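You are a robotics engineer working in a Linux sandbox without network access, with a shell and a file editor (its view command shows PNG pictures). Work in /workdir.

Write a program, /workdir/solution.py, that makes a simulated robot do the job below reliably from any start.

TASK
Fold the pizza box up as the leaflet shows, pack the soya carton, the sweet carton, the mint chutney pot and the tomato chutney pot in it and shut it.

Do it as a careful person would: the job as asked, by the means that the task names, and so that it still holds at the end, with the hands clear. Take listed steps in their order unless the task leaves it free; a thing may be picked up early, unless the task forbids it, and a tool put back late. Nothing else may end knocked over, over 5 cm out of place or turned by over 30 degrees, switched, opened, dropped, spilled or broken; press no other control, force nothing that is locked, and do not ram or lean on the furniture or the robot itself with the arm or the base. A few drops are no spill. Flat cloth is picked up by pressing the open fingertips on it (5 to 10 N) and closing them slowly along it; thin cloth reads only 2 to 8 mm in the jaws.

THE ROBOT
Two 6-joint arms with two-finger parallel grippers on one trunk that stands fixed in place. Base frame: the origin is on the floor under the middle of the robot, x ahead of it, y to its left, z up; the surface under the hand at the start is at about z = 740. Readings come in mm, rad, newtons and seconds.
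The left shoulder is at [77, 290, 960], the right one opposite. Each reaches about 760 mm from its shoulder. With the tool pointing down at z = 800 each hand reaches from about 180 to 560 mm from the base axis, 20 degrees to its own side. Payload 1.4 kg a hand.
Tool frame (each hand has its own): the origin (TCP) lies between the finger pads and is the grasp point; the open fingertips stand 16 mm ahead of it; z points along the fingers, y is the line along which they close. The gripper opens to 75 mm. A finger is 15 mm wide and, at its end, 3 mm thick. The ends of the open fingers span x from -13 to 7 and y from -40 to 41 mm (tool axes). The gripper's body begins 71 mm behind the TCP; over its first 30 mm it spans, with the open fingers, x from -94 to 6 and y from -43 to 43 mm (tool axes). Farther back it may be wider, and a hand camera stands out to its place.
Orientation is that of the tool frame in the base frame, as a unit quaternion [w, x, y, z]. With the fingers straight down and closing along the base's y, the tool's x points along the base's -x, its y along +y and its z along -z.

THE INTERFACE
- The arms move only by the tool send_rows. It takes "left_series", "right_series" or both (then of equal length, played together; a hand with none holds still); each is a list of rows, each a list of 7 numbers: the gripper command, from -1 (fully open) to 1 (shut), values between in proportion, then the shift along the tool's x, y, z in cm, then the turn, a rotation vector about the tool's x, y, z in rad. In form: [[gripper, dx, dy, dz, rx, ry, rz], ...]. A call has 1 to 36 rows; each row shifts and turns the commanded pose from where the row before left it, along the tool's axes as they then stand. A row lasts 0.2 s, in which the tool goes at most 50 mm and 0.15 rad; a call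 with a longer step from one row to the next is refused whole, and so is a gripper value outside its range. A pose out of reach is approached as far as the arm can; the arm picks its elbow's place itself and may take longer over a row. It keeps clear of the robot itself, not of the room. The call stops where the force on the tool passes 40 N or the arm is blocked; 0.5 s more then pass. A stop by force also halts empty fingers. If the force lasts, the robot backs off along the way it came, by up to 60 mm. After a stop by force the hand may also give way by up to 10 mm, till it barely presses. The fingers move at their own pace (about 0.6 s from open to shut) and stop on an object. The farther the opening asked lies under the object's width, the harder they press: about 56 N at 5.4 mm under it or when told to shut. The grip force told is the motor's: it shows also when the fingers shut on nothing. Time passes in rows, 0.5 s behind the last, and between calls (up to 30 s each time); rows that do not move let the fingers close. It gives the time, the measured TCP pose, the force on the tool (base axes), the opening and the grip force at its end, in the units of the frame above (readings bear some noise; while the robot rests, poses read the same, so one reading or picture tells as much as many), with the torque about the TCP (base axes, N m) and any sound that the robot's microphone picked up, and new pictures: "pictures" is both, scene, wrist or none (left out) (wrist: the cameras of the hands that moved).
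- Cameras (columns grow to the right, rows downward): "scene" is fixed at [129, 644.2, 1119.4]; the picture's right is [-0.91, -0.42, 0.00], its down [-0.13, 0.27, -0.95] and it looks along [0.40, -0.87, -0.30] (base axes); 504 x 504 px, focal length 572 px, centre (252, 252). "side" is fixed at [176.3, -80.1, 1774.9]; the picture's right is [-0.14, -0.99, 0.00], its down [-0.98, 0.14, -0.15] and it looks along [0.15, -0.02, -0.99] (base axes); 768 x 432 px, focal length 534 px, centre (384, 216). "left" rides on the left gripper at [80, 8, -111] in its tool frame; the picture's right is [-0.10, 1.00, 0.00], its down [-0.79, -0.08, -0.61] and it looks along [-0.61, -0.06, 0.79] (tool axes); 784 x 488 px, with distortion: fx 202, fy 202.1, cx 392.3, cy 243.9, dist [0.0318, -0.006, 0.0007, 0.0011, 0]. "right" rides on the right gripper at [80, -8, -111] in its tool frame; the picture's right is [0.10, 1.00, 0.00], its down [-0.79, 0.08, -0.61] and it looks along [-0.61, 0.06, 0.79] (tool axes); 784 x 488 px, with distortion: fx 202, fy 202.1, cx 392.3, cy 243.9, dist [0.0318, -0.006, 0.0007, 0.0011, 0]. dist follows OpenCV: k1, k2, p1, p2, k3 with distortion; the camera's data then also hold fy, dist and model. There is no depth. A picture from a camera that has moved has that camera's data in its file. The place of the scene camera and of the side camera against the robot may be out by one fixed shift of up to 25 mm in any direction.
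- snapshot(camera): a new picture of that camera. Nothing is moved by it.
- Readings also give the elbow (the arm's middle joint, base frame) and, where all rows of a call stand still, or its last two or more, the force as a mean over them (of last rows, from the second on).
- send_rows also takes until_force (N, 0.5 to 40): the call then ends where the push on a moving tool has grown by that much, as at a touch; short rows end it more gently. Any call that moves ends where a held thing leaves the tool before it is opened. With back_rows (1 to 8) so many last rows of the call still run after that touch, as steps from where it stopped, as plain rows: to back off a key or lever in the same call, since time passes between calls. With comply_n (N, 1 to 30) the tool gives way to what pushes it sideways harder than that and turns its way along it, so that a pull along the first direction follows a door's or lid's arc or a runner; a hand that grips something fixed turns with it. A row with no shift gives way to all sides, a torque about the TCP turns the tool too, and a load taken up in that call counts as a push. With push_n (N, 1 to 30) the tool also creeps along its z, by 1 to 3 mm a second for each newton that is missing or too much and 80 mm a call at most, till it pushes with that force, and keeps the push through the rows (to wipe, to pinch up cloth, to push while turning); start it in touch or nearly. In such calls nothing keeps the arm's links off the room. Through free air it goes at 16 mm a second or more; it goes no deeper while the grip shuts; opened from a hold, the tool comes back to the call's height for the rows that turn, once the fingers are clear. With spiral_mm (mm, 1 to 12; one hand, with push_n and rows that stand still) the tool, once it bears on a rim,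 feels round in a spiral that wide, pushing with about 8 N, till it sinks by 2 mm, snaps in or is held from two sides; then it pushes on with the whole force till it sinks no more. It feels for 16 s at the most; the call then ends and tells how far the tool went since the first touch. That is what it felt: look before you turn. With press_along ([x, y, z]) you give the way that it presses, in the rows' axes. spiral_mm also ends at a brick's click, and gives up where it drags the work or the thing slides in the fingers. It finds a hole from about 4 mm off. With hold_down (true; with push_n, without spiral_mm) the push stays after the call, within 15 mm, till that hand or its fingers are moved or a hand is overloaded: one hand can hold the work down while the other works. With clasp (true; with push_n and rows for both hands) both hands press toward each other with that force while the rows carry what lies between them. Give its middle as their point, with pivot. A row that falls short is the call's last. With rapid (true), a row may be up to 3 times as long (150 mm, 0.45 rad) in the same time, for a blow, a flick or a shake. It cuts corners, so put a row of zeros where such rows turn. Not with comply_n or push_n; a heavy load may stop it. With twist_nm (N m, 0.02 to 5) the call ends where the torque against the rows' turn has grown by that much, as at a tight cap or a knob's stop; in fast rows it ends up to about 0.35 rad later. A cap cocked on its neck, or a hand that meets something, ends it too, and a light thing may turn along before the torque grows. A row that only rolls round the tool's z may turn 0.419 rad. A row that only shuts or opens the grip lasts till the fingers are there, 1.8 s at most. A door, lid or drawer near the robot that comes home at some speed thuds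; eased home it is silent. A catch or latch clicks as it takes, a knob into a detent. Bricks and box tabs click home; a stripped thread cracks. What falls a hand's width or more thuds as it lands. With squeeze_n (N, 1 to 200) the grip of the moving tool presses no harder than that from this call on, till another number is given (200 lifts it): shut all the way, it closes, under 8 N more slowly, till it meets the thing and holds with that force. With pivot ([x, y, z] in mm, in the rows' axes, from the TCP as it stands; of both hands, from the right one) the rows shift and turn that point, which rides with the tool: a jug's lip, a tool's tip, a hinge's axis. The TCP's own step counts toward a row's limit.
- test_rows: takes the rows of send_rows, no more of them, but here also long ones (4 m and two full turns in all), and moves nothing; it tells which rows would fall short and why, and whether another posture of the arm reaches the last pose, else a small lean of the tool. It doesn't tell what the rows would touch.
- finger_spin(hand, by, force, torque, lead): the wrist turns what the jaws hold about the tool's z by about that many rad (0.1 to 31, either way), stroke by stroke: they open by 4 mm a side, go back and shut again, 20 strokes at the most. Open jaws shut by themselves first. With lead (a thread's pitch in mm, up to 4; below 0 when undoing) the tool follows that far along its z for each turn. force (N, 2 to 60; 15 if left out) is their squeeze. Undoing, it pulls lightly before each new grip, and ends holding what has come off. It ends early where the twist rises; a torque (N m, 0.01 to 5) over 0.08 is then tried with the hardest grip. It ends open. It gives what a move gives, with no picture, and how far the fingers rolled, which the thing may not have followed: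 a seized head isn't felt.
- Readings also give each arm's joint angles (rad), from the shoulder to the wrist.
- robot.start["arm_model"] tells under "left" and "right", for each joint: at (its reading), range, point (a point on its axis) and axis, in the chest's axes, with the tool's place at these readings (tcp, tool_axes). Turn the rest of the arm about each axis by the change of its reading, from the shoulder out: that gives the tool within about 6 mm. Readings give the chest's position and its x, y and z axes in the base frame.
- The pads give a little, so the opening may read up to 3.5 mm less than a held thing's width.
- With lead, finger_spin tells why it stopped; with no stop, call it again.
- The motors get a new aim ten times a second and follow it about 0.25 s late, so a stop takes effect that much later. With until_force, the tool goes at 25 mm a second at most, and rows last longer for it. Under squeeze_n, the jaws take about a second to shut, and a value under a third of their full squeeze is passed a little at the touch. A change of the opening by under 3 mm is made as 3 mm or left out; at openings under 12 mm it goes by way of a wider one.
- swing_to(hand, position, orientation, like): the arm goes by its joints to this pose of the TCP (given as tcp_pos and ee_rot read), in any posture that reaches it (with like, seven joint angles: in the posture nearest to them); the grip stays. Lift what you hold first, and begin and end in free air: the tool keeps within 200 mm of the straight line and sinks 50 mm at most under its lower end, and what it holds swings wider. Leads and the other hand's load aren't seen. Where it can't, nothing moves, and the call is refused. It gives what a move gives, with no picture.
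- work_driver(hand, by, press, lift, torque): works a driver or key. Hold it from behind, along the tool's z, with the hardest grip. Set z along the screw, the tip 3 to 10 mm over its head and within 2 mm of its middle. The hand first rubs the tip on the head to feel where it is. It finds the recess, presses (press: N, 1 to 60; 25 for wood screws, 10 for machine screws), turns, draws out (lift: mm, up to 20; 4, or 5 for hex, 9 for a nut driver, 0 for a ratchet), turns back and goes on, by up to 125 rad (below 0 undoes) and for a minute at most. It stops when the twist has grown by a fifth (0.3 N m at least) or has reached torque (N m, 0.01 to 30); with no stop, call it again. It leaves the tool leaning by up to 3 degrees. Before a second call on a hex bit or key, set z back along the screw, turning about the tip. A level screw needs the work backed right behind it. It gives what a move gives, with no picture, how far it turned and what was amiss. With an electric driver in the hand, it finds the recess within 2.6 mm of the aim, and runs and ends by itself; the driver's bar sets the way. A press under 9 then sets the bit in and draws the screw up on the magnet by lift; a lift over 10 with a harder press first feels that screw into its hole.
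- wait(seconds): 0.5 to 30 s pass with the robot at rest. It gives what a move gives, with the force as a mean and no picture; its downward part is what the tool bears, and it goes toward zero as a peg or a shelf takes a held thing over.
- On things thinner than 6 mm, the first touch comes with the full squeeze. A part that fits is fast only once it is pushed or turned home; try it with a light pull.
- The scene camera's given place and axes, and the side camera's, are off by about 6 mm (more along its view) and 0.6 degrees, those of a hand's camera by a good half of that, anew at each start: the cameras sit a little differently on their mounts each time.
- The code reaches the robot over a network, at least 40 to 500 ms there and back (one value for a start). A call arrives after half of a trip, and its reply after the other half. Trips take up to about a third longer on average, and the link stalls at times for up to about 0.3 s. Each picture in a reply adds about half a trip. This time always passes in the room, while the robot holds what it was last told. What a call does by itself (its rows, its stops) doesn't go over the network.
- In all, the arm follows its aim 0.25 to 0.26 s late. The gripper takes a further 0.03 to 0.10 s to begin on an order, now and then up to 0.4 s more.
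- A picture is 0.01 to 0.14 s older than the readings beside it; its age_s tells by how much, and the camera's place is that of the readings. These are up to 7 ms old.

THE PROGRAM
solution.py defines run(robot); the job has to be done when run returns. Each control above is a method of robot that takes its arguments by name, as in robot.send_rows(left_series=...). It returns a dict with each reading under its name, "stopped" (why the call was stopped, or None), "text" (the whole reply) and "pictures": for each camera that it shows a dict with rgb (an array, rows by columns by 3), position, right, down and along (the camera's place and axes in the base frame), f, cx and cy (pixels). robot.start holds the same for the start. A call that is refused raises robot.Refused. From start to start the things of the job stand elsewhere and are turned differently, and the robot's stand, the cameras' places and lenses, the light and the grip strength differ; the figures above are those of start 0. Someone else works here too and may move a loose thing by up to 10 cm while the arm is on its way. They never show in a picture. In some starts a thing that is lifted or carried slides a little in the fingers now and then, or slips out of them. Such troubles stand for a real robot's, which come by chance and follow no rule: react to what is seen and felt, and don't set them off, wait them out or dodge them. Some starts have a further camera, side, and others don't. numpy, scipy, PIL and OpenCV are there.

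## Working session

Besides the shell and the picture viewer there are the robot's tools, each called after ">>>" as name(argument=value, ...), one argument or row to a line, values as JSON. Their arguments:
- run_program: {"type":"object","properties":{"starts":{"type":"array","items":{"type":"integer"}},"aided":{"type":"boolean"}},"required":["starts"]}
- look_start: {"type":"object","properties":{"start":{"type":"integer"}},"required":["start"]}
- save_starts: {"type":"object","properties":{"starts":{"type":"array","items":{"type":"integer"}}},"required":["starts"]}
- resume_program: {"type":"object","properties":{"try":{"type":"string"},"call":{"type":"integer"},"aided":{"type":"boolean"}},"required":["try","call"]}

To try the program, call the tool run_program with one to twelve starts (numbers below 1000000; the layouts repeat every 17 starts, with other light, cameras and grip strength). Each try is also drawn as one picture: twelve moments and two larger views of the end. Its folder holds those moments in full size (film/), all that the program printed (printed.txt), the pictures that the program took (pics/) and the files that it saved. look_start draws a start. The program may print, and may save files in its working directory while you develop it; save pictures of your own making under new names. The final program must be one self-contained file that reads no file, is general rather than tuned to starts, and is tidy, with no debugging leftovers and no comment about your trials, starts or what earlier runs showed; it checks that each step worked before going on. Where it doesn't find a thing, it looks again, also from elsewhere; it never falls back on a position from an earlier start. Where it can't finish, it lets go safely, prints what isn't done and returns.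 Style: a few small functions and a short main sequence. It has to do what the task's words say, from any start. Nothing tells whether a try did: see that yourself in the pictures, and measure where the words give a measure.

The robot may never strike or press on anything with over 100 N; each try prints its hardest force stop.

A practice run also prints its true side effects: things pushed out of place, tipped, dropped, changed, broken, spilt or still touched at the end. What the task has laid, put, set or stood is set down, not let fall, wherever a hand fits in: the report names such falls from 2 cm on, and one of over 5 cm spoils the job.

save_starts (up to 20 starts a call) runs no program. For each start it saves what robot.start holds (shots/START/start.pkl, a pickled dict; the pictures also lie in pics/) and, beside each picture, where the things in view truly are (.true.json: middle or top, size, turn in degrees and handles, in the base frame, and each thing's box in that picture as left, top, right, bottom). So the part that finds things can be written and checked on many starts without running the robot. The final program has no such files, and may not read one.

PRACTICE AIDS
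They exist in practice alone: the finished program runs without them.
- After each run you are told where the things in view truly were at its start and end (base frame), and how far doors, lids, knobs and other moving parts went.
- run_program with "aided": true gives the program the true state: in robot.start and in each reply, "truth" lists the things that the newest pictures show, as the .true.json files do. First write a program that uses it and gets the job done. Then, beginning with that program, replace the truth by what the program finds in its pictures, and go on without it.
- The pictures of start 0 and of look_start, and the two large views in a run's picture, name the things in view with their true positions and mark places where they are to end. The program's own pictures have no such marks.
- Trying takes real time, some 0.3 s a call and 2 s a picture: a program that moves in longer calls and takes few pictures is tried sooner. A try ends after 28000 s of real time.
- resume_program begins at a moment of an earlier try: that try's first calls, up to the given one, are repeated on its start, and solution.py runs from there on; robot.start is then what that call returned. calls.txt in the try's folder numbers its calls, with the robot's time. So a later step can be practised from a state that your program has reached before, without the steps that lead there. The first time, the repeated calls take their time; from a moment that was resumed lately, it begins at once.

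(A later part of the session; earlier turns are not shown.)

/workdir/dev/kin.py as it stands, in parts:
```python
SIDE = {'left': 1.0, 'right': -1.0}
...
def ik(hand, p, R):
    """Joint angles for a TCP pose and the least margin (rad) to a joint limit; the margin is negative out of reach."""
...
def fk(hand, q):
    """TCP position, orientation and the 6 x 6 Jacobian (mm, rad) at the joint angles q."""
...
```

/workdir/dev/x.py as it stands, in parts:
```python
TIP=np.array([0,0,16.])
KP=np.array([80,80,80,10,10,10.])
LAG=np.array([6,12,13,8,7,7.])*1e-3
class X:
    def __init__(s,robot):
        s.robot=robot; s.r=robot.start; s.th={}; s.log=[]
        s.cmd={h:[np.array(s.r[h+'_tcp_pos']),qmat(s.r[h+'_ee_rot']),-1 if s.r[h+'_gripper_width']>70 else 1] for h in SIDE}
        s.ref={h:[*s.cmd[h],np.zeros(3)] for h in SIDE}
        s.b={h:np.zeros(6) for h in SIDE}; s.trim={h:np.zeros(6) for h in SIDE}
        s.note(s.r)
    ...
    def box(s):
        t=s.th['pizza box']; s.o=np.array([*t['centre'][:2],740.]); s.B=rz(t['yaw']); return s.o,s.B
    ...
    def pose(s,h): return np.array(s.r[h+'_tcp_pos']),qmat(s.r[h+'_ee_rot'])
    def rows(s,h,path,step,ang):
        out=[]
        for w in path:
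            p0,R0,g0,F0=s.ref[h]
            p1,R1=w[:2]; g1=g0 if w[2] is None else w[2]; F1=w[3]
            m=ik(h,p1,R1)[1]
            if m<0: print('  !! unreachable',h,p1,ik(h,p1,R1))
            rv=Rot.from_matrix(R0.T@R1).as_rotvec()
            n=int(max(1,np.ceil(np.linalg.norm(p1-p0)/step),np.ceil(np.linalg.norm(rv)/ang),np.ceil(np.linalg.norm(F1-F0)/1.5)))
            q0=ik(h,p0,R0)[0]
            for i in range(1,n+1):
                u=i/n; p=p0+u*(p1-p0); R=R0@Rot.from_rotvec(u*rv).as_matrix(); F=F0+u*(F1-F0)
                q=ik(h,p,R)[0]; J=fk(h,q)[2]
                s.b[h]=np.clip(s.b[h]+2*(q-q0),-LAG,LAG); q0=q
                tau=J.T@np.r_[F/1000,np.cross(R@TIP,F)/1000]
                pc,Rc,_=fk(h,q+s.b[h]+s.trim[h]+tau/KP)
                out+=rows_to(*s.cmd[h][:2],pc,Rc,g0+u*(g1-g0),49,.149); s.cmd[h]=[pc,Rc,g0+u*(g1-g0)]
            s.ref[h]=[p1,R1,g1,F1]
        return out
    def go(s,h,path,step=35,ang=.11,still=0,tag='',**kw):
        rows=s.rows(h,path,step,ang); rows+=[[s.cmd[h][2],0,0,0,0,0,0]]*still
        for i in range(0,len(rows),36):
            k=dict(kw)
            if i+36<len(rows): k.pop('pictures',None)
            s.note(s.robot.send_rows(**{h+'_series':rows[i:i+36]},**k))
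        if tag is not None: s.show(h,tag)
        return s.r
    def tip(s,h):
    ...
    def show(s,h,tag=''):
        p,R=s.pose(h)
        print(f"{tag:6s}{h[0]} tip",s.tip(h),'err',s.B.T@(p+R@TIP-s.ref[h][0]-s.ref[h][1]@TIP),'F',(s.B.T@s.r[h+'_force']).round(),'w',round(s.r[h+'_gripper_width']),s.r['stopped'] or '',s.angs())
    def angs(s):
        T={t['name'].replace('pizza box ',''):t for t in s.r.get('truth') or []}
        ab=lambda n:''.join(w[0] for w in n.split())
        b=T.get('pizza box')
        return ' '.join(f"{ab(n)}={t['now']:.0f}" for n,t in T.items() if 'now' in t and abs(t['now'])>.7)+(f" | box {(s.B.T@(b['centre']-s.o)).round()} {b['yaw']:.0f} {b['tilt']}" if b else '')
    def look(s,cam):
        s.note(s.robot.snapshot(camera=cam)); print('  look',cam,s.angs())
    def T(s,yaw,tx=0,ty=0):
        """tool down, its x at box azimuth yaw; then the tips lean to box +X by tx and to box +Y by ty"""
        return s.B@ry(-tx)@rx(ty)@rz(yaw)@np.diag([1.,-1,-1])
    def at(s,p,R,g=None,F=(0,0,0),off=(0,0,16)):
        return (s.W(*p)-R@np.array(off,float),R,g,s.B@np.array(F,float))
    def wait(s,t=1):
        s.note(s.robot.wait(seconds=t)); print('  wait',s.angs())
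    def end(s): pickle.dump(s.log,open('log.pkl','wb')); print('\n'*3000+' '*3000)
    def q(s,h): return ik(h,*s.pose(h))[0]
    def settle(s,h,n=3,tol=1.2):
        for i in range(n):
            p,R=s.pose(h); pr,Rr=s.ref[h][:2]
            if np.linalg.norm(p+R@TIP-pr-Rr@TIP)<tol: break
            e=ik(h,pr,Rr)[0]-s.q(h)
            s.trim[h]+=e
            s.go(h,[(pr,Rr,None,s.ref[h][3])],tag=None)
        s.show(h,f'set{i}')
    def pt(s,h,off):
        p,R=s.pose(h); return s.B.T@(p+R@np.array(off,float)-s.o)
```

```bash
cd /workdir; python3 - <<'EOF'
s=open('dev/x.py').read()
s=s.replace("s.b={h:np.zeros(6) for h in SIDE}; s.trim={h:np.zeros(6) for h in SIDE}","s.b={h:np.zeros(6) for h in SIDE}; s.lag={h:np.array([-LAG,LAG]) for h in SIDE}")
s=s.replace("s.b[h]=np.clip(s.b[h]+2*(q-q0),-LAG,LAG); q0=q","s.b[h]=np.clip(s.b[h]+2*(q-q0)/LAG,-1,1); q0=q; lo,hi=s.lag[h]")
s=s.replace("q+s.b[h]+s.trim[h]+tau/KP","q+(lo+hi)/2+s.b[h]*(hi-lo)/2+tau/KP")
s=s.replace("def go(s,h,path,step=35,ang=.11,still=0,tag='',**kw):\n","def go(s,h,path,step=35,ang=.11,still=0,tag='',free=False,**kw):\n        q0=s.q(h)\n")
s=s.replace("        if tag is not None: s.show(h,tag)\n","""        if free:
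            q=s.q(h); E=ik(h,*s.cmd[h][:2])[0]-q
            for j,d in enumerate(s.b[h]):
                k=int(d>0)
                if abs(d)>.95 and (d*(q[j]-q0[j])>.003 or d*E[j]>d*s.lag[h][k,j]): s.lag[h][k,j]=np.clip(E[j],-.04,.04)
        if tag is not None: s.show(h,tag)
""")
a=s.index("    def settle(s,h,n=3"); b=s.index("    def pt(")
s=s[:a]+"""    def settle(s,h,n=4,tol=1.2):
        for i in range(n):
            p,R=s.pose(h); pr,Rr=s.ref[h][:2]
            if np.linalg.norm(p+R@TIP-pr-Rr@TIP)<tol: break
            e=ik(h,pr,Rr)[0]-s.q(h)
            s.b[h]=np.where(abs(e)>.002,np.sign(e),s.b[h])
            s.go(h,[(pr,Rr,None,s.ref[h][3])],tag=None,free=True)
        s.show(h,f'set{i}')
"""+s[b:]
open('dev/x.py','w').write(s)
EOF
cat > dev/e1.py <<'EOF'
def run(robot):
    x=X(robot); x.box()
    R=x.T(90,-9,0); off=(0,37.5,16)
    x.go('right',[x.at((155,60,150),R,-1,off=off)],free=True)
    L=x.T(-60,0,35)
    x.go('left',[x.at((-40,-60,150),L,1),x.at((-40,-60,20),L)],still=2,free=True)
    x.go('left',[x.at((-40,-60,3),L),x.at((-40,-60,3),L,F=(0,0,-10))],step=5,pictures='wrist')
    x.go('right',[x.at((143,40,25),R,off=off)],free=True)
    x.go('right',[x.at((143,40,10),R,off=off)],step=3,free=True); x.settle('right')
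    x.go('right',[x.at((143,40,-3),R,off=off)],step=3,pictures='both')
    p=x.pt('right',off); print(p)
    x.go('right',[x.at(p,R,off=off,F=(-2,0,-2))],step=2); print(x.pt('right',off))
    for a in (2,5,10,20,30,45,60,75,90):
        c,s=np.cos(np.radians(a)),np.sin(np.radians(a)); r=50-a*.15
        x.go('right',[x.at((86.5+r*c+2*s,40,p[2]+r*s),R,off=off,F=(-2+a/45,0,0))],step=1 if a<11 else 3); print(x.pt('right',off))
    x.go('right',[x.at((120,40,40),R,off=off)],step=5)
    x.wait(3)
    for d in (75,65,55):
        x.go('right',[x.at((d,40,30),R,off=off)],step=5)
        x.go('right',[x.at((120,40,30),R,off=off)],step=8)
    x.wait(10)
    x.look('scene')
    x.end()
EOF
./mk
```

```text
(no output)
```

>>> run_program(
  starts=[3],
  aided=true,
)

```text
start 3: the program ran to its end; ended at 65 s after 29 calls; force stops 0; side effects: snack box is still touched; picture: runs/011_start3/film.png
truly, at the start (base frame, mm): pizza box middle [412.0, -172.0, 741.0], turned -166.0 degrees; soya carton middle [458.0, 156.0, 764.0], turned -88.0 degrees; pizza box inside top [413.0, -173.0, 743.0], turned -166.0 degrees; sweet carton middle [537.0, 159.0, 760.0], turned -88.0 degrees; mint chutney pot middle [305.0, 152.0, 763.0], turned -88.0 degrees; tomato chutney pot middle [380.0, 154.0, 763.0], turned -88.0 degrees; pizza box right front ear middle [276.0, -84.0, 741.0], turned to -0.0 degrees (shut 90.0, open 0.0); pizza box front wall middle [385.0, -58.0, 741.0], turned to -0.0 degrees (shut 90.0, open 0.0); pizza box wall top middle [378.0, -30.0, 741.0], turned to -0.0 degrees (shut 90.0, open 0.0); pizza box inner wall middle [372.0, -3.0, 741.0], turned to 0.0 degrees (shut 90.0, open 0.0); pizza box right side middle [304.0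, -198.0, 741.0], turned to 0.0 degrees (shut 90.0, open 0.0); pizza box left front ear middle [493.0, -31.0, 741.0], turned to -0.0 degrees (shut 90.0, open 0.0); pizza box left side middle [521.0, -145.0, 741.0], turned to 0.0 degrees (shut 90.0, open 0.0); pizza box right back ear middle [331.0, -311.0, 741.0], turned to 0.0 degrees (shut 90.0, open 0.0); pizza box back wall middle [440.0, -285.0, 741.0], turned to -0.0 degrees (shut 90.0, open 0.0); snack board middle [420.0, 155.0, 744.0], turned -88.0 degrees
truly, at the end (base frame, mm): pizza box middle [413.0, -172.0, 741.0], turned -166.0 degrees; soya carton middle [458.0, 156.0, 764.0], turned -88.0 degrees; pizza box inside top [413.0, -174.0, 743.0], turned -166.0 degrees; sweet carton middle [537.0, 159.0, 760.0], turned -88.0 degrees; mint chutney pot middle [305.0, 152.0, 763.0], turned -88.0 degrees; tomato chutney pot middle [380.0, 154.0, 763.0], turned -88.0 degrees; pizza box front wall middle [385.0, -58.0, 742.0], turned to 0.0 degrees (shut 90.0, open 0.0); pizza box right side middle [304.0, -198.0, 742.0], turned to 0.9 degrees (shut 90.0, open 0.0); pizza box wall top middle [379.0, -31.0, 742.0], turned to -0.0 degrees (shut 90.0, open 0.0); pizza box right back ear middle [332.0, -311.0, 742.0], turned to 0.0 degrees (shut 90.0, open 0.0); pizza box left front ear middle [494.0, -31.0, 742.0], turned to 0.0 degrees (shut 90.0, open 0.0); pizza box left side middle [521.0, -146.0, 742.0], turned to 0.0 degrees (shut 90.0, open 0.0); pizza box inner wall middle [372.0, -4.0, 742.0], turned to -0.0 degrees (shut 90.0, open 0.0); pizza box back wall middle [440.0, -285.0, 741.0], turned to 0.0 degrees (shut 90.0, open 0.0); pizza box right front ear middle [277.0, -84.0, 742.0], turned to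 0.0 degrees (shut 90.0, open 0.0); pizza box left back ear middle [549.0, -259.0, 742.0], turned to 0.0 degrees (shut 90.0, open 0.0)
truly, parts that move: pizza box right front ear turns from 90 (shut) to 0 (open) degrees: -0 at the start, -0 to -0 on the way, 0 at the end; pizza box front wall turns from 90 (shut) to 0 (open) degrees: -0 at the start, -0 to -0 on the way, 0 at the end; pizza box wall top turns from 90 (shut) to 0 (open) degrees: -0 at the start, -0 to -0 on the way, -0 at the end; pizza box inner wall turns from 90 (shut) to 0 (open) degrees: 0 at the start, 0 to 0 on the way, -0 at the end; pizza box right side turns from 90 (shut) to 0 (open) degrees: 0 at the start, 0 to 1 on the way, 0.9 at the end; pizza box left front ear turns from 90 (shut) to 0 (open) degrees: -0 at the start, -0 to -0 on the way, 0 at the end; pizza box left side turns from 90 (shut) to 0 (open) degrees: 0 at the start, 0 to 0 on the way, 0 at the end; pizza box right back ear turns from 90 (shut) to 0 (open) degrees: 0 at the start, 0 to 0 on the way, 0 at the end
```

```bash
cd /workdir; ./pr
```

```text
runs/011_start3
      r tip [119.6  59.7 156.8] err [ 1.7 -0.3  0.9] F [-2. -1.  1.] w 75   | box [0. 0. 1.] -166 0
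      l tip [-37.4 -61.1  19.8] err [ 2.6 -1.1 -0.2] F [-0.  0.  1.] w 0   | box [0. 0. 1.] -166 0
      l tip [-35.9 -66.4  -0.6] err [ 4.1 -6.4 -3.6] F [ 2. -2. 14.] w 0   | box [-1.  0.  1.] -166 0
      r tip [108.2  42.4  32.2] err [2.2 2.4 1.3] F [-0.  0.  2.] w 75   | box [-1.  0.  1.] -166 0
      r tip [106.5  38.1  14.2] err [ 0.6 -1.9 -1.7] F [-0.  0.  1.] w 75   | box [-1.  0.  1.] -166 0
set3  r tip [105.1  39.6  16.1] err [-0.9 -0.4  0.2] F [-1. -0.  2.] w 75   | box [-1.  0.  1.] -166 0
      r tip [107.3  40.3   5.9] err [1.4 0.3 3. ] F [ 1. -1.  6.] w 75   | box [-1.  0.  1.] -166 0
[144.4  40.3   0.2]
      r tip [106.9  40.5   6.2] err [-0.5  0.2  0.2] F [-1. -1.  1.] w 75   | box [-1.  0.  1.] -166 0
[143.9  40.3   0.2]
      r tip [97.7 39.7  7.5] err [-1.5 -0.3 -0.2] F [4. 0. 1.] w 75   | box [-1.  0.  1.] -166 0
[134.7  39.5   1.4]
      r tip [97.4 39.7  8.6] err [-1.3 -0.3 -1.7] F [ 2.  0. -2.] w 75  rs=1 | box [-1.  0.  1.] -166 0
[134.4  39.5   2.8]
      r tip [80.1 38.8 18.8] err [-17.5  -1.2   4.3] F [ 0. -0. -2.] w 75  rs=1 | box [-1.  0.  1.] -166 0
[116.8  38.9  10.9]
      r tip [76.6 38.1 26.8] err [-17.7  -1.9   4.7] F [ 2.  1. -0.] w 75  rs=1 | box [-1.  0.  1.] -166 0
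[113.2  38.3  18.6]
      r tip [74.2 39.  32. ] err [-15.6  -1.    3.3] F [ 0. -1. -2.] w 75  rs=1 | box [-1.  0.  1.] -166 0
[110.9  39.1  24.3]
      r tip [69.4 39.5 39.3] err [-12.1  -0.5   2.7] F [ 1. -1. -1.] w 75  rs=1 | box [-1.  0.  1.] -166 0
[106.1  39.6  31.8]
      r tip [61.9 41.2 43.3] err [-9.8  1.2  1.8] F [3. 1. 1.] w 75  rs=1 | box [-1.  0.  1.] -166 0
[98.7 41.1 36.2]
      r tip [55.7 40.8 43.5] err [-5.7  0.8  0.1] F [ 3. -1.  0.] w 75  rs=1 | box [-1.  0.  1.] -166 0
[92.7 40.9 37.1]
      r tip [48.4 40.4 42.2] err [-3.1  0.4 -0.3] F [3. 0. 1.] w 75  rs=1 | box [-1.  0.  1.] -166 0
[85.3 40.4 35.9]
      r tip [83.1 39.3 44.2] err [ 0.1 -0.7 -1.7] F [-2.  1. -1.] w 75  rs=1 | box [-1.  0.  1.] -166 0
  wait rs=1 | box [-1.  0.  1.] -166 0
      r tip [35.7 39.  35.9] err [-2.3 -1.   0.1] F [ 3. -0.  0.] w 75  rs=1 | box [-1.  0.  1.] -166 0
      r tip [82.6 39.3 34.6] err [-0.4 -0.7 -1.3] F [-3.  1. -2.] w 75  rs=1 | box [-1.  0.  1.] -166 0
      r tip [25.6 39.7 34.6] err [-2.3 -0.3 -1.3] F [ 3. -0.  1.] w 75  rs=1 | box [-1.  0.  1.] -166 0
      r tip [84.3 39.6 34.1] err [ 1.3 -0.4 -1.8] F [-2. -0. -2.] w 75  rs=1 | box [-1.  0.  1.] -166 0
      r tip [22.8 38.2 37.1] err [ 4.9 -1.8  1.2] F [9. 1. 4.] w 75  rs=1 | box [-1.  0.  1.] -166 0
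      r tip [83.1 38.5 34. ] err [ 0.2 -1.5 -1.9] F [-2.  1. -2.] w 75  rs=1 | box [-1.  0.  1.] -166 0
  wait rs=1 | box [-1.  0.  1.] -166 0
  look scene rs=1 | box [-1.  0.  1.] -166 0
```

```bash
cd /workdir; python3 - <<'EOF'
s=open('dev/e1.py').read()
s=s.replace("F=(-2,0,-2))],step=2); print(x.pt('right',off))","F=(-3,0,-2))],step=2); print(x.pt('right',off))\n    x.go('right',[x.at((136,40,p[2]),R,off=off,F=(-3,0,-1))],step=2); p=x.pt('right',off); print(p)\n    x.go('right',[x.at(p,R,off=off,F=(-6,0,-1))],step=2); print(x.pt('right',off))")
s=s.replace("x.at((86.5+r*c+2*s,40,p[2]+r*s),R,off=off,F=(-2+a/45,0,0))","x.at((p[0]-50+r*c+2*s,40,p[2]+r*s),R,off=off,F=(min(-1,-6+a/8),0,0))")
s=s.replace("(2,5,10,20,30,45,60,75,90)","(2,4,6,10,20,30,45,60,75,90)")
open('dev/e1.py','w').write(s)
EOF
./mk
```

```text
(no output)
```

>>> run_program(
  starts=[3],
  aided=true,
)

```text
start 3: the program ran to its end; ended at 67 s after 33 calls; force stops 0; side effects: snack box is still touched; picture: runs/012_start3/film.png
truly, at the start (base frame, mm): pizza box middle [412.0, -172.0, 741.0], turned -166.0 degrees; soya carton middle [458.0, 156.0, 764.0], turned -88.0 degrees; pizza box inside top [413.0, -173.0, 743.0], turned -166.0 degrees; sweet carton middle [537.0, 159.0, 760.0], turned -88.0 degrees; mint chutney pot middle [305.0, 152.0, 763.0], turned -88.0 degrees; tomato chutney pot middle [380.0, 154.0, 763.0], turned -88.0 degrees; pizza box right front ear middle [276.0, -84.0, 741.0], turned to -0.0 degrees (shut 90.0, open 0.0); pizza box front wall middle [385.0, -58.0, 741.0], turned to -0.0 degrees (shut 90.0, open 0.0); pizza box wall top middle [378.0, -30.0, 741.0], turned to -0.0 degrees (shut 90.0, open 0.0); pizza box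 inner wall middle [372.0, -3.0, 741.0], turned to 0.0 degrees (shut 90.0, open 0.0); pizza box right side middle [304.0, -198.0, 741.0], turned to 0.0 degrees (shut 90.0, open 0.0); pizza box left front ear middle [493.0, -31.0, 741.0], turned to -0.0 degrees (shut 90.0, open 0.0); pizza box left side middle [521.0, -145.0, 741.0], turned to 0.0 degrees (shut 90.0, open 0.0); pizza box right back ear middle [331.0, -311.0, 741.0], turned to 0.0 degrees (shut 90.0, open 0.0); pizza box back wall middle [440.0, -285.0, 741.0], turned to -0.0 degrees (shut 90.0, open 0.0); snack board middle [420.0, 155.0, 744.0], turned -88.0 degrees
truly, at the end (base frame, mm): pizza box middle [418.0, -172.0, 741.0], turned -164.0 degrees; soya carton middle [458.0, 156.0, 764.0], turned -88.0 degrees; pizza box inside top [418.0, -173.0, 743.0], turned -164.0 degrees; sweet carton middle [537.0, 159.0, 760.0], turned -88.0 degrees; mint chutney pot middle [305.0, 152.0, 763.0], turned -88.0 degrees; tomato chutney pot middle [380.0, 154.0, 763.0], turned -88.0 degrees; pizza box front wall middle [386.0, -59.0, 742.0], turned to 0.0 degrees (shut 90.0, open 0.0); pizza box right side middle [310.0, -202.0, 742.0], turned to 0.7 degrees (shut 90.0, open 0.0); pizza box wall top middle [379.0, -32.0, 742.0], turned to -0.0 degrees (shut 90.0, open 0.0); pizza box left front ear middle [493.0, -29.0, 742.0], turned to 0.0 degrees (shut 90.0, open 0.0); pizza box right back ear middle [342.0, -314.0, 742.0], turned to 0.0 degrees (shut 90.0, open 0.0); pizza box left side middle [525.0, -142.0, 742.0], turned to 0.0 degrees (shut 90.0, open 0.0); pizza box inner wall middle [371.0, -5.0, 742.0], turned to -0.0 degrees (shut 90.0, open 0.0); pizza box back wall middle [449.0, -284.0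, 741.0], turned to 0.0 degrees (shut 90.0, open 0.0); pizza box right front ear middle [279.0, -89.0, 742.0], turned to 0.0 degrees (shut 90.0, open 0.0); pizza box left back ear middle [557.0, -254.0, 742.0], turned to 0.0 degrees (shut 90.0, open 0.0)
truly, parts that move: pizza box right front ear turns from 90 (shut) to 0 (open) degrees: -0 at the start, -0 to -0 on the way, 0 at the end; pizza box front wall turns from 90 (shut) to 0 (open) degrees: -0 at the start, -0 to -0 on the way, 0 at the end; pizza box wall top turns from 90 (shut) to 0 (open) degrees: -0 at the start, -0 to -0 on the way, -0 at the end; pizza box inner wall turns from 90 (shut) to 0 (open) degrees: 0 at the start, 0 to 0 on the way, -0 at the end; pizza box right side turns from 90 (shut) to 0 (open) degrees: 0 at the start, 0 to 1.9 on the way, 0.7 at the end; pizza box left front ear turns from 90 (shut) to 0 (open) degrees: -0 at the start, -0 to -0 on the way, 0 at the end; pizza box left side turns from 90 (shut) to 0 (open) degrees: 0 at the start, 0 to 0 on the way, 0 at the end; pizza box right back ear turns from 90 (shut) to 0 (open) degrees: 0 at the start, 0 to 0 on the way, 0 at the end
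```

```bash
cd /workdir; ./pr | tail -n +8
```

```text
      r tip [104.3  39.6   6. ] err [-1.7 -0.4  3.1] F [ 1. -1.  5.] w 75   | box [0. 0. 1.] -166 0
[141.3  39.6  -0.1]
      r tip [97.9 37.4  7.9] err [-6.4 -2.2  2.1] F [4. 1. 2.] w 75   | box [-1.  0.  1.] -166 0
[134.8  37.5   1.1]
      r tip [97.3 38.3  6.6] err [-1.7 -1.7  0.8] F [ 5. -0. -0.] w 75   | box [-1.  0.  1.] -166 0
[134.2  38.4   0.3]
      r tip [94.3 38.7  7.3] err [-2.8  0.3  1.2] F [6. 1. 2.] w 75   | box [-2.  0.  1.] -166 0
[131.3  38.9   0.8]
      r tip [92.1 40.9  8.7] err [-4.8  0.9  0.7] F [ 6.  1. -1.] w 75  rs=2 | box [-4.  1.  1.] -165 0
[129.   41.2   2. ]
      r tip [92.  41.1  8.7] err [-4.6  1.1 -0.9] F [ 5.  0. -2.] w 75  rs=2 | box [-4.  1.  1.] -165 0
[128.9  41.4   2.2]
      r tip [51.1 34.2 26.6] err [-45.2  -5.8  15.3] F [-0.  0. -0.] w 75   | box [-6.  1.  1.] -164 0
[86.7 34.7 15. ]
      r tip [49.9 34.4 30.2] err [-45.4  -5.6  15.6] F [-1. -1. -2.] w 75   | box [-6.  1.  1.] -164 0
[85.5 35.  18.4]
      r tip [58.  35.2 31.9] err [-34.1  -4.8   9.7] F [-0. -1. -2.] w 75   | box [-6.  1.  1.] -164 0
[94.  36.  21.5]
      r tip [67.1 37.  33.4] err [-20.5  -3.    4.5] F [-0.  0. -2.] w 75   | box [-6.  1.  1.] -164 0
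[103.6  37.7  24.9]
      r tip [69.7 37.8 38.4] err [-9.5 -2.2  1.6] F [ 1. -0. -0.] w 75   | box [-6.  1.  1.] -164 0
[106.6  38.4  31.3]
      r tip [58.6 36.5 45.4] err [-10.8  -3.5   3.7] F [2. 0. 1.] w 75   | box [-6.  1.  1.] -164 0
[95.3 36.9 38. ]
      r tip [49.3 37.1 48.2] err [-9.8 -2.9  4.6] F [ 3. -1.  0.] w 75   | box [-6.  1.  1.] -164 0
[86.1 37.4 40.8]
      r tip [39.4 36.8 47.7] err [-9.8 -3.2  5. ] F [ 2. -1.  1.] w 75   | box [-6.  1.  1.] -164 0
[76.2 37.2 40.3]
      r tip [79.6 40.4 45.9] err [-3.4  0.4  0.1] F [-2.  0. -1.] w 75   | box [-6.  1.  1.] -164 0
  wait  | box [-6.  1.  1.] -164 0
      r tip [37.2 39.4 36.8] err [-0.7 -0.6  1. ] F [ 2. -0.  1.] w 75   | box [-6.  1.  1.] -164 0
      r tip [81.9 39.7 35.5] err [-1.  -0.3 -0.4] F [-2. -0. -1.] w 75   | box [-6.  1.  1.] -164 0
      r tip [26.7 37.5 37.6] err [-1.3 -2.5  1.8] F [ 3.  0. -0.] w 75   | box [-6.  1.  1.] -164 0
      r tip [83.2 41.2 35.6] err [ 0.2  1.2 -0.3] F [-3. -0. -2.] w 75   | box [-6.  1.  1.] -164 0
      r tip [21.4 37.9 37.3] err [ 3.4 -2.1  1.4] F [5. 0. 2.] w 75   | box [-6.  1.  1.] -164 0
      r tip [81.1 39.9 36.2] err [-1.8 -0.1  0.3] F [-2. -0. -1.] w 75   | box [-6.  1.  1.] -164 0
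  wait  | box [-6.  1.  1.] -164 0
  look scene  | box [-6.  1.  1.] -164 0
```

```bash
cd /workdir; cat > dev/e1.py <<'EOF'
def run(robot):
    x=X(robot); x.box()
    off=(0,37.5,16)
    x.go('right',[x.at((155,60,150),x.T(90,-9,0),-1,off=off)],free=True,tag=None)
    L=x.T(-60,0,35)
    x.go('left',[x.at((40,-70,150),L,1),x.at((40,-70,20),L)],still=2,free=True,tag=None)
    x.go('left',[x.at((40,-70,3),L),x.at((40,-70,3),L,F=(0,0,-15))],step=5,pictures='wrist')
    for tilt,f,step in ((9,4,8),(9,7,8),(25,4,8),(25,7,8)):
        R=x.T(90,-tilt,0); x.box(); print('--',tilt,f,step)
        x.go('right',[x.at((143,60,25),R,off=off)],free=True,tag=None)
        x.go('right',[x.at((143,60,10),R,off=off)],step=3,free=True,tag=None); x.settle('right')
        x.go('right',[x.at((143,60,-3),R,off=off)],step=3,tag=None)
        p=x.pt('right',off); print(p)
        x.go('right',[x.at(p,R,off=off,F=(-3,0,-2))],step=2,tag=None)
        x.go('right',[x.at((136,60,p[2]),R,off=off,F=(-3,0,-1))],step=2,tag=None); p=x.pt('right',off); print(p)
        x.go('right',[x.at(p,R,off=off,F=(-f,0,-1))],step=2); print(x.pt('right',off))
        x.go('right',[x.at(p+[-3,0,16],R,off=off,F=(-f,0,0))],step=step); print(x.pt('right',off))
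        if x.th['right side']['now']>8: break
        x.go('right',[x.at(p+[0,0,30],R,off=off)],tag=None)
    else: return x.end()
    for a in (30,45,60,75,90):
        c,s=np.cos(np.radians(a)),np.sin(np.radians(a)); r=50-a*.15
        x.go('right',[x.at((p[0]-50+r*c+2*s,60,p[2]+r*s),R,off=off,F=(min(-1,-6+a/8),0,0))],step=3); print(x.pt('right',off))
    x.go('right',[x.at((120,60,40),R,off=off)],step=5)
    x.wait(3)
    for d in (75,65,55):
        x.go('right',[x.at((d,60,30),R,off=off)],step=5)
        x.go('right',[x.at((120,60,30),R,off=off)],step=8)
    x.wait(10)
    x.look('scene')
    x.end()
EOF
./mk
```

```text
(no output)
```

>>> run_program(
  starts=[3],
  aided=true,
)

```text
start 3: the program ran to its end; ended at 64 s after 41 calls; force stops 0; side effects: snack box is still touched; picture: runs/013_start3/film.png
truly, at the start (base frame, mm): pizza box middle [412.0, -172.0, 741.0], turned -166.0 degrees; soya carton middle [458.0, 156.0, 764.0], turned -88.0 degrees; pizza box inside top [413.0, -173.0, 743.0], turned -166.0 degrees; sweet carton middle [537.0, 159.0, 760.0], turned -88.0 degrees; mint chutney pot middle [305.0, 152.0, 763.0], turned -88.0 degrees; tomato chutney pot middle [380.0, 154.0, 763.0], turned -88.0 degrees; pizza box right front ear middle [276.0, -84.0, 741.0], turned to -0.0 degrees (shut 90.0, open 0.0); pizza box front wall middle [385.0, -58.0, 741.0], turned to -0.0 degrees (shut 90.0, open 0.0); pizza box wall top middle [378.0, -30.0, 741.0], turned to -0.0 degrees (shut 90.0, open 0.0); pizza box inner wall middle [372.0, -3.0, 741.0], turned to 0.0 degrees (shut 90.0, open 0.0); pizza box right side middle [304.0, -198.0, 741.0], turned to 0.0 degrees (shut 90.0, open 0.0); pizza box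 left front ear middle [493.0, -31.0, 741.0], turned to -0.0 degrees (shut 90.0, open 0.0); pizza box left side middle [521.0, -145.0, 741.0], turned to 0.0 degrees (shut 90.0, open 0.0); pizza box right back ear middle [331.0, -311.0, 741.0], turned to 0.0 degrees (shut 90.0, open 0.0); pizza box back wall middle [440.0, -285.0, 741.0], turned to -0.0 degrees (shut 90.0, open 0.0); snack board middle [420.0, 155.0, 744.0], turned -88.0 degrees
truly, at the end (base frame, mm): pizza box middle [420.0, -164.0, 741.0], turned -161.0 degrees; soya carton middle [458.0, 156.0, 764.0], turned -88.0 degrees; pizza box inside top [421.0, -166.0, 743.0], turned -161.0 degrees; sweet carton middle [537.0, 159.0, 760.0], turned -88.0 degrees; mint chutney pot middle [305.0, 152.0, 763.0], turned -88.0 degrees; tomato chutney pot middle [380.0, 154.0, 763.0], turned -88.0 degrees; pizza box front wall middle [382.0, -54.0, 742.0], turned to 0.0 degrees (shut 90.0, open 0.0); pizza box right front ear middle [276.0, -89.0, 742.0], turned to 0.0 degrees (shut 90.0, open 0.0); pizza box wall top middle [373.0, -27.0, 742.0], turned to -0.0 degrees (shut 90.0, open 0.0); pizza box right side middle [315.0, -200.0, 742.0], turned to 0.0 degrees (shut 90.0, open 0.0); pizza box right back ear middle [353.0, -310.0, 742.0], turned to 0.0 degrees (shut 90.0, open 0.0); pizza box inner wall middle [364.0, 0.0, 742.0], turned to -0.0 degrees (shut 90.0, open 0.0); pizza box back wall middle [458.0, -274.0, 741.0], turned to 0.0 degrees (shut 90.0, open 0.0); pizza box left front ear middle [487.0, -17.0, 742.0], turned to 0.0 degrees (shut 90.0, open 0.0); pizza box left side middle [526.0, -128.0, 742.0], turned to 0.0 degrees (shut 90.0, open 0.0); pizza box right lid wing middle [400.0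, -416.0, 742.0], turned to 0.0 degrees (shut 90.0, open 0.0)
truly, parts that move: pizza box right front ear turns from 90 (shut) to 0 (open) degrees: -0 at the start, -0 to -0 on the way, 0 at the end; pizza box front wall turns from 90 (shut) to 0 (open) degrees: -0 at the start, -0 to -0 on the way, 0 at the end; pizza box wall top turns from 90 (shut) to 0 (open) degrees: -0 at the start, -0 to -0 on the way, -0 at the end; pizza box inner wall turns from 90 (shut) to 0 (open) degrees: 0 at the start, 0 to 0 on the way, -0 at the end; pizza box right side turns from 90 (shut) to 0 (open) degrees: 0 at the start, 0 to 0.6 on the way, 0 at the end; pizza box left front ear turns from 90 (shut) to 0 (open) degrees: -0 at the start, -0 to -0 on the way, 0 at the end; pizza box left side turns from 90 (shut) to 0 (open) degrees: 0 at the start, 0 to 0 on the way, 0 at the end; pizza box right back ear turns from 90 (shut) to 0 (open) degrees: 0 at the start, 0 to 0 on the way, 0 at the end
```

```bash
cd /workdir; ./pr
```

```text
runs/013_start3
      l tip [ 41.4 -76.3  -2.4] err [ 1.4 -6.3 -5.4] F [ 0. -2. 19.] w 0   | box [0. 0. 1.] -166 0
-- 9 4 8
set3  r tip [104.9  59.9  15.1] err [-1.1 -0.1 -0.8] F [-2. -1. -1.] w 75   | box [0. 0. 1.] -166 0
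[143.8  60.   -0.1]
[135.1  58.9  -0.1]
      r tip [97.6 58.9  5.8] err [-0.5 -0.   0.1] F [8. 0. 1.] w 75   | box [-1.  0.  1.] -166 0
[134.6  58.9  -0.1]
      r tip [69.  56.7 31.1] err [-26.1  -2.2   9.3] F [ 1.  0. -2.] w 75   | box [-1. -1.  1.] -166 0
[105.4  57.   22. ]
-- 9 7 8
set0  r tip [106.6  60.4  16.8] err [0.6 0.4 0.9] F [-1.  0.  1.] w 75   | box [0. 0. 1.] -166 0
[143.2  60.7  -0.3]
[135.1  59.7   0.1]
      r tip [86.4 60.   8.7] err [-11.7   0.4   2.7] F [ 5. -0.  0.] w 75   | box [-7. -4.  1.] -162 0
[123.2  60.1   1.5]
      r tip [34.2 57.1 46.5] err [-60.9  -2.6  24.4] F [-1. -0. -2.] w 75   | box [-8. -5.  1.] -161 0
[69.2 57.9 33.1]
-- 25 4 8
set0  r tip [109.8  63.6  25.5] err [ 0.6  0.6 -0.4] F [-0. -0.  1.] w 75   | box [0. 0. 1.] -161 0
[142.4  60.2  -2.1]
[113.4  60.    6.5]
      r tip [47.7 62.2 39.2] err [-31.9  -0.7  16.9] F [2. 0. 1.] w 75   | box [0. 0. 1.] -161 0
[79.6 59.8 19.8]
      r tip [42.1 62.9 58.3] err [-34.5  -0.   20. ] F [ 1.  0. -3.] w 75   | box [0. 0. 1.] -161 0
[73.9 60.5 38.6]
-- 25 7 8
set2  r tip [108.6  60.2  25.7] err [-0.4  0.2 -0.1] F [-0.  1.  2.] w 75   | box [0. 0. 1.] -161 0
[145.3  60.1  -3.2]
[115.2  60.1   5.7]
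      r tip [31.4 58.3 52.3] err [-49.8  -1.9  30.8] F [ 1.  1. -0.] w 75   | box [0. 0. 1.] -161 0
[61.9 59.2 30.5]
      r tip [22.8 58.5 77.3] err [-55.4  -1.7  39.8] F [ 1.  1. -2.] w 75   | box [0. 0. 1.] -161 0
[52.5 59.4 54.5]
```

```bash
cd /workdir; sed -i "s/={t\['now'\]:.0f}\" for n,t in T.items() if 'now' in t and abs(t\['now'\])>.7/={t['now']:.1f}\" for n,t in T.items() if 'now' in t and abs(t['now'])>.25/" dev/x.py; cat >> dev/x.py <<'EOF'
    def Fw(s,h,off=(0,0,16)):
        """force on the tip (box axes), least squares weighted by each joint's friction"""
        q=s.q(h); p,R,J=fk(h,q); lo,hi=s.lag[h]
        E=ik(h,*s.cmd[h][:2])[0]-q-(lo+hi)/2-s.b[h]*(hi-lo)/2
        Jt=(J[:3]+np.cross(J[3:].T,R@np.array(off,float)).T)/1000
        w=1/(KP*LAG)
        return s.B.T@-np.linalg.lstsq(Jt.T*w[:,None],KP*E*w,rcond=None)[0]
    def rep(s,h,off,tag=''):
        print(f'{tag:5s}',h[0],s.pt(h,off),'Fw',s.Fw(h,off),s.r['stopped'] or '',s.angs())
EOF
cat > dev/e1.py <<'EOF'
def run(robot):
    x=X(robot); x.box()
    off=(0,37.5,16); R=x.T(90,-55,0)
    x.go('right',[x.at((145,50,150),R,-1,off=off)],free=True,tag=None)
    L=x.T(-60,0,45)
    x.go('left',[x.at((30,-75,150),L,1),x.at((30,-75,20),L)],still=2,free=True,tag=None)
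    x.go('left',[x.at((30,-75,3),L),x.at((30,-75,3),L,F=(0,0,-15))],step=5,pictures='wrist')
    def go(p,F=(0,0,0),step=3,tag='',**k):
        x.go('right',[x.at(p,R,off=off,F=F)],step=step,tag=None,**k); x.rep('right',off,tag)
    go((150,50,25),step=30,free=True); go((150,50,10),free=True); x.settle('right')
    go((150,50,-8),pictures='both'); z=x.pt('right',off)[2]
    for X_ in (144,139,135,131,127,123): go((X_,50,z),F=(0,0,-1),step=2,tag=str(X_))
    for Z in (2,4,6,9,12,16,20): go((123,50,z+Z),step=2,tag=str(Z))
    x.look('scene')
    x.end()
EOF
./mk
```

```text
(no output)
```

>>> run_program(
  starts=[12],
  aided=true,
)

```text
start 12: the program ran to its end; ended at 34 s after 24 calls; force stops 0; side effects: snack box is still touched; picture: runs/014_start12/film.png
truly, at the start (base frame, mm): pizza box middle [515.0, -134.0, 741.0], turned 162.0 degrees; soya carton middle [425.0, 301.0, 764.0], turned 63.0 degrees; pizza box inside top [515.0, -136.0, 743.0], turned 162.0 degrees; sweet carton middle [355.0, 337.0, 760.0], turned 63.0 degrees; mint chutney pot middle [561.0, 231.0, 763.0], turned 63.0 degrees; tomato chutney pot middle [495.0, 265.0, 763.0], turned 63.0 degrees; pizza box right side middle [409.0, -100.0, 741.0], turned to 0.0 degrees (shut 90.0, open 0.0); pizza box right front ear middle [444.0, 12.0, 741.0], turned to -0.0 degrees (shut 90.0, open 0.0); pizza box right back ear middle [374.0, -211.0, 741.0], turned to 0.0 degrees (shut 90.0, open 0.0); pizza box front wall middle [550.0, -23.0, 741.0], turned to -0.0 degrees (shut 90.0, open 0.0); pizza box wall top middle [559.0, 4.0, 741.0], turned to -0.0 degrees (shut 90.0, open 0.0); pizza box back wall middle [480.0, -245.0, 741.0], turned to -0.0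 degrees (shut 90.0, open 0.0); pizza box right lid wing middle [349.0, -324.0, 741.0], turned to 0.0 degrees (shut 90.0, open 0.0); pizza box inner wall middle [567.0, 31.0, 741.0], turned to 0.0 degrees (shut 90.0, open 0.0); snack board middle [459.0, 284.0, 744.0], turned 63.0 degrees; pizza box lid middle [447.0, -352.0, 741.0], turned to 0.0 degrees (shut 90.0, open 0.0)
truly, at the end (base frame, mm): pizza box middle [522.0, -132.0, 741.0], turned 166.0 degrees; soya carton middle [425.0, 301.0, 764.0], turned 63.0 degrees; pizza box inside top [521.0, -134.0, 743.0], turned 166.0 degrees; sweet carton middle [355.0, 337.0, 760.0], turned 63.0 degrees; mint chutney pot middle [561.0, 231.0, 763.0], turned 63.0 degrees; tomato chutney pot middle [495.0, 265.0, 763.0], turned 63.0 degrees; pizza box front wall middle [551.0, -19.0, 742.0], turned to 0.0 degrees (shut 90.0, open 0.0); pizza box right front ear middle [443.0, 9.0, 742.0], turned to 0.0 degrees (shut 90.0, open 0.0); pizza box right side middle [413.0, -104.0, 742.0], turned to 0.0 degrees (shut 90.0, open 0.0); pizza box wall top middle [558.0, 8.0, 742.0], turned to -0.0 degrees (shut 90.0, open 0.0); pizza box right back ear middle [385.0, -217.0, 742.0], turned to 0.0 degrees (shut 90.0, open 0.0); pizza box inner wall middle [565.0, 35.0, 742.0], turned to -0.0 degrees (shut 90.0, open 0.0); pizza box back wall middle [492.0, -245.0, 742.0], turned to -0.0 degrees (shut 90.0, open 0.0); pizza box left front ear middle [659.0, -46.0, 742.0], turned to 0.0 degrees (shut 90.0, open 0.0); pizza box left side middle [630.0, -160.0, 742.0], turned to 0.0 degrees (shut 90.0, open 0.0); pizza box right lid wing middle [366.0, -331.0, 742.0], turned to 0.0 degrees (shut 90.0, open 0.0)
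truly, parts that move: pizza box right side turns from 90 (shut) to 0 (open) degrees: 0 at the start, 0 to 0 on the way, 0 at the end; pizza box right front ear turns from 90 (shut) to 0 (open) degrees: -0 at the start, -0 to -0 on the way, 0 at the end; pizza box right back ear turns from 90 (shut) to 0 (open) degrees: 0 at the start, 0 to 0 on the way, 0 at the end; pizza box front wall turns from 90 (shut) to 0 (open) degrees: -0 at the start, -0 to -0 on the way, 0 at the end; pizza box wall top turns from 90 (shut) to 0 (open) degrees: -0 at the start, -0 to -0 on the way, -0 at the end; pizza box back wall turns from 90 (shut) to 0 (open) degrees: -0 at the start, -0 to -0 on the way, -0 at the end; pizza box right lid wing turns from 90 (shut) to 0 (open) degrees: 0 at the start, 0 to 0 on the way, 0 at the end; pizza box inner wall turns from 90 (shut) to 0 (open) degrees: 0 at the start, 0 to 0 on the way, -0 at the end
```

```bash
cd /workdir; ./pr
```

```text
runs/014_start12
  !! unreachable left [513.1 -42.6 901.3] (array([ 0.5,  1.3,  0.2,  1.5,  0.8, -0.8]), np.float64(-0.41432431438982803))
  !! unreachable left [513.1 -42.6 771.3] (array([ 0.5,  1.5,  0.2,  1.2,  0.8, -0.8]), np.float64(-0.19115855562804768))
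  !! unreachable left [513.1 -42.6 754.3] (array([ 0.5,  1.5,  0.2,  1.2,  0.8, -0.8]), np.float64(-0.1847002560196995))
  !! unreachable left [513.1 -42.6 754.3] (array([ 0.5,  1.5,  0.2,  1.2,  0.8, -0.8]), np.float64(-0.1847002560196995))
      l tip [ 49.  -77.9   7.3] err [19.  -2.9  4.3] F [ 1. -2. 18.] w 0   | box [0. 0. 1.] 162 0
      r [151.5  54.8  25.3] Fw [0. 0. 0.]   | box [0. 0. 1.] 162 0
      r [151.4  53.8   8.3] Fw [ 0.6 -0.   1.1]   | box [0. 0. 1.] 162 0
set3  r tip [128.3  50.9  41. ] err [-0.2  0.9  0.3] F [0. 1. 1.] w 75   | box [0. 0. 1.] 162 0
      r [150.2  53.6   2.6] Fw [5.7 1.1 6.2]   | box [0. 0. 1.] 162 0
144   r [148.5  52.7   3. ] Fw [4.3 0.5 4.5]   | box [0. 0. 1.] 162 0
139   r [147.1  52.4   2.9] Fw [7.2 0.3 6.6]   | box [0. 0. 1.] 162 0
135   r [143.8  50.7   2.7] Fw [7.3 0.1 6.3]   | box [0. 0. 1.] 162 0
131   r [140.2  49.1   2.8] Fw [7.7 0.1 6.4]   | box [0. 0. 1.] 162 0
127   r [136.1  48.2   2.7] Fw [ 7.3 -0.2  6.1]   | box [0. 0. 1.] 162 0
123   r [130.7  50.1   3. ] Fw [6.  0.1 4.8]   | box [-3. -2.  1.] 164 0
2     r [129.5  50.8   3.4] Fw [4.7 0.  3. ]   | box [-4. -2.  1.] 165 0
4     r [127.4  52.3   3.7] Fw [1.9 0.1 0.5]   | box [-5. -4.  1.] 166 0
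6     r [127.4  52.2   3.8] Fw [ 1.3 -0.   0.1]   | box [-5. -4.  1.] 166 0
9     r [124.2  50.6   9. ] Fw [-0.7 -0.1 -1.3]   | box [-6. -4.  1.] 166 0
12    r [123.6  49.6  12.3] Fw [-0.7 -0.1 -1.4]   | box [-6. -4.  1.] 166 0
16    r [123.4  49.1  16.2] Fw [-0.8 -0.1 -1.4]   | box [-6. -4.  1.] 166 0
20    r [123.6  49.1  21. ] Fw [-0.5 -0.2 -1. ]   | box [-6. -4.  1.] 166 0
  look scene  | box [-6. -4.  1.] 166 0
```

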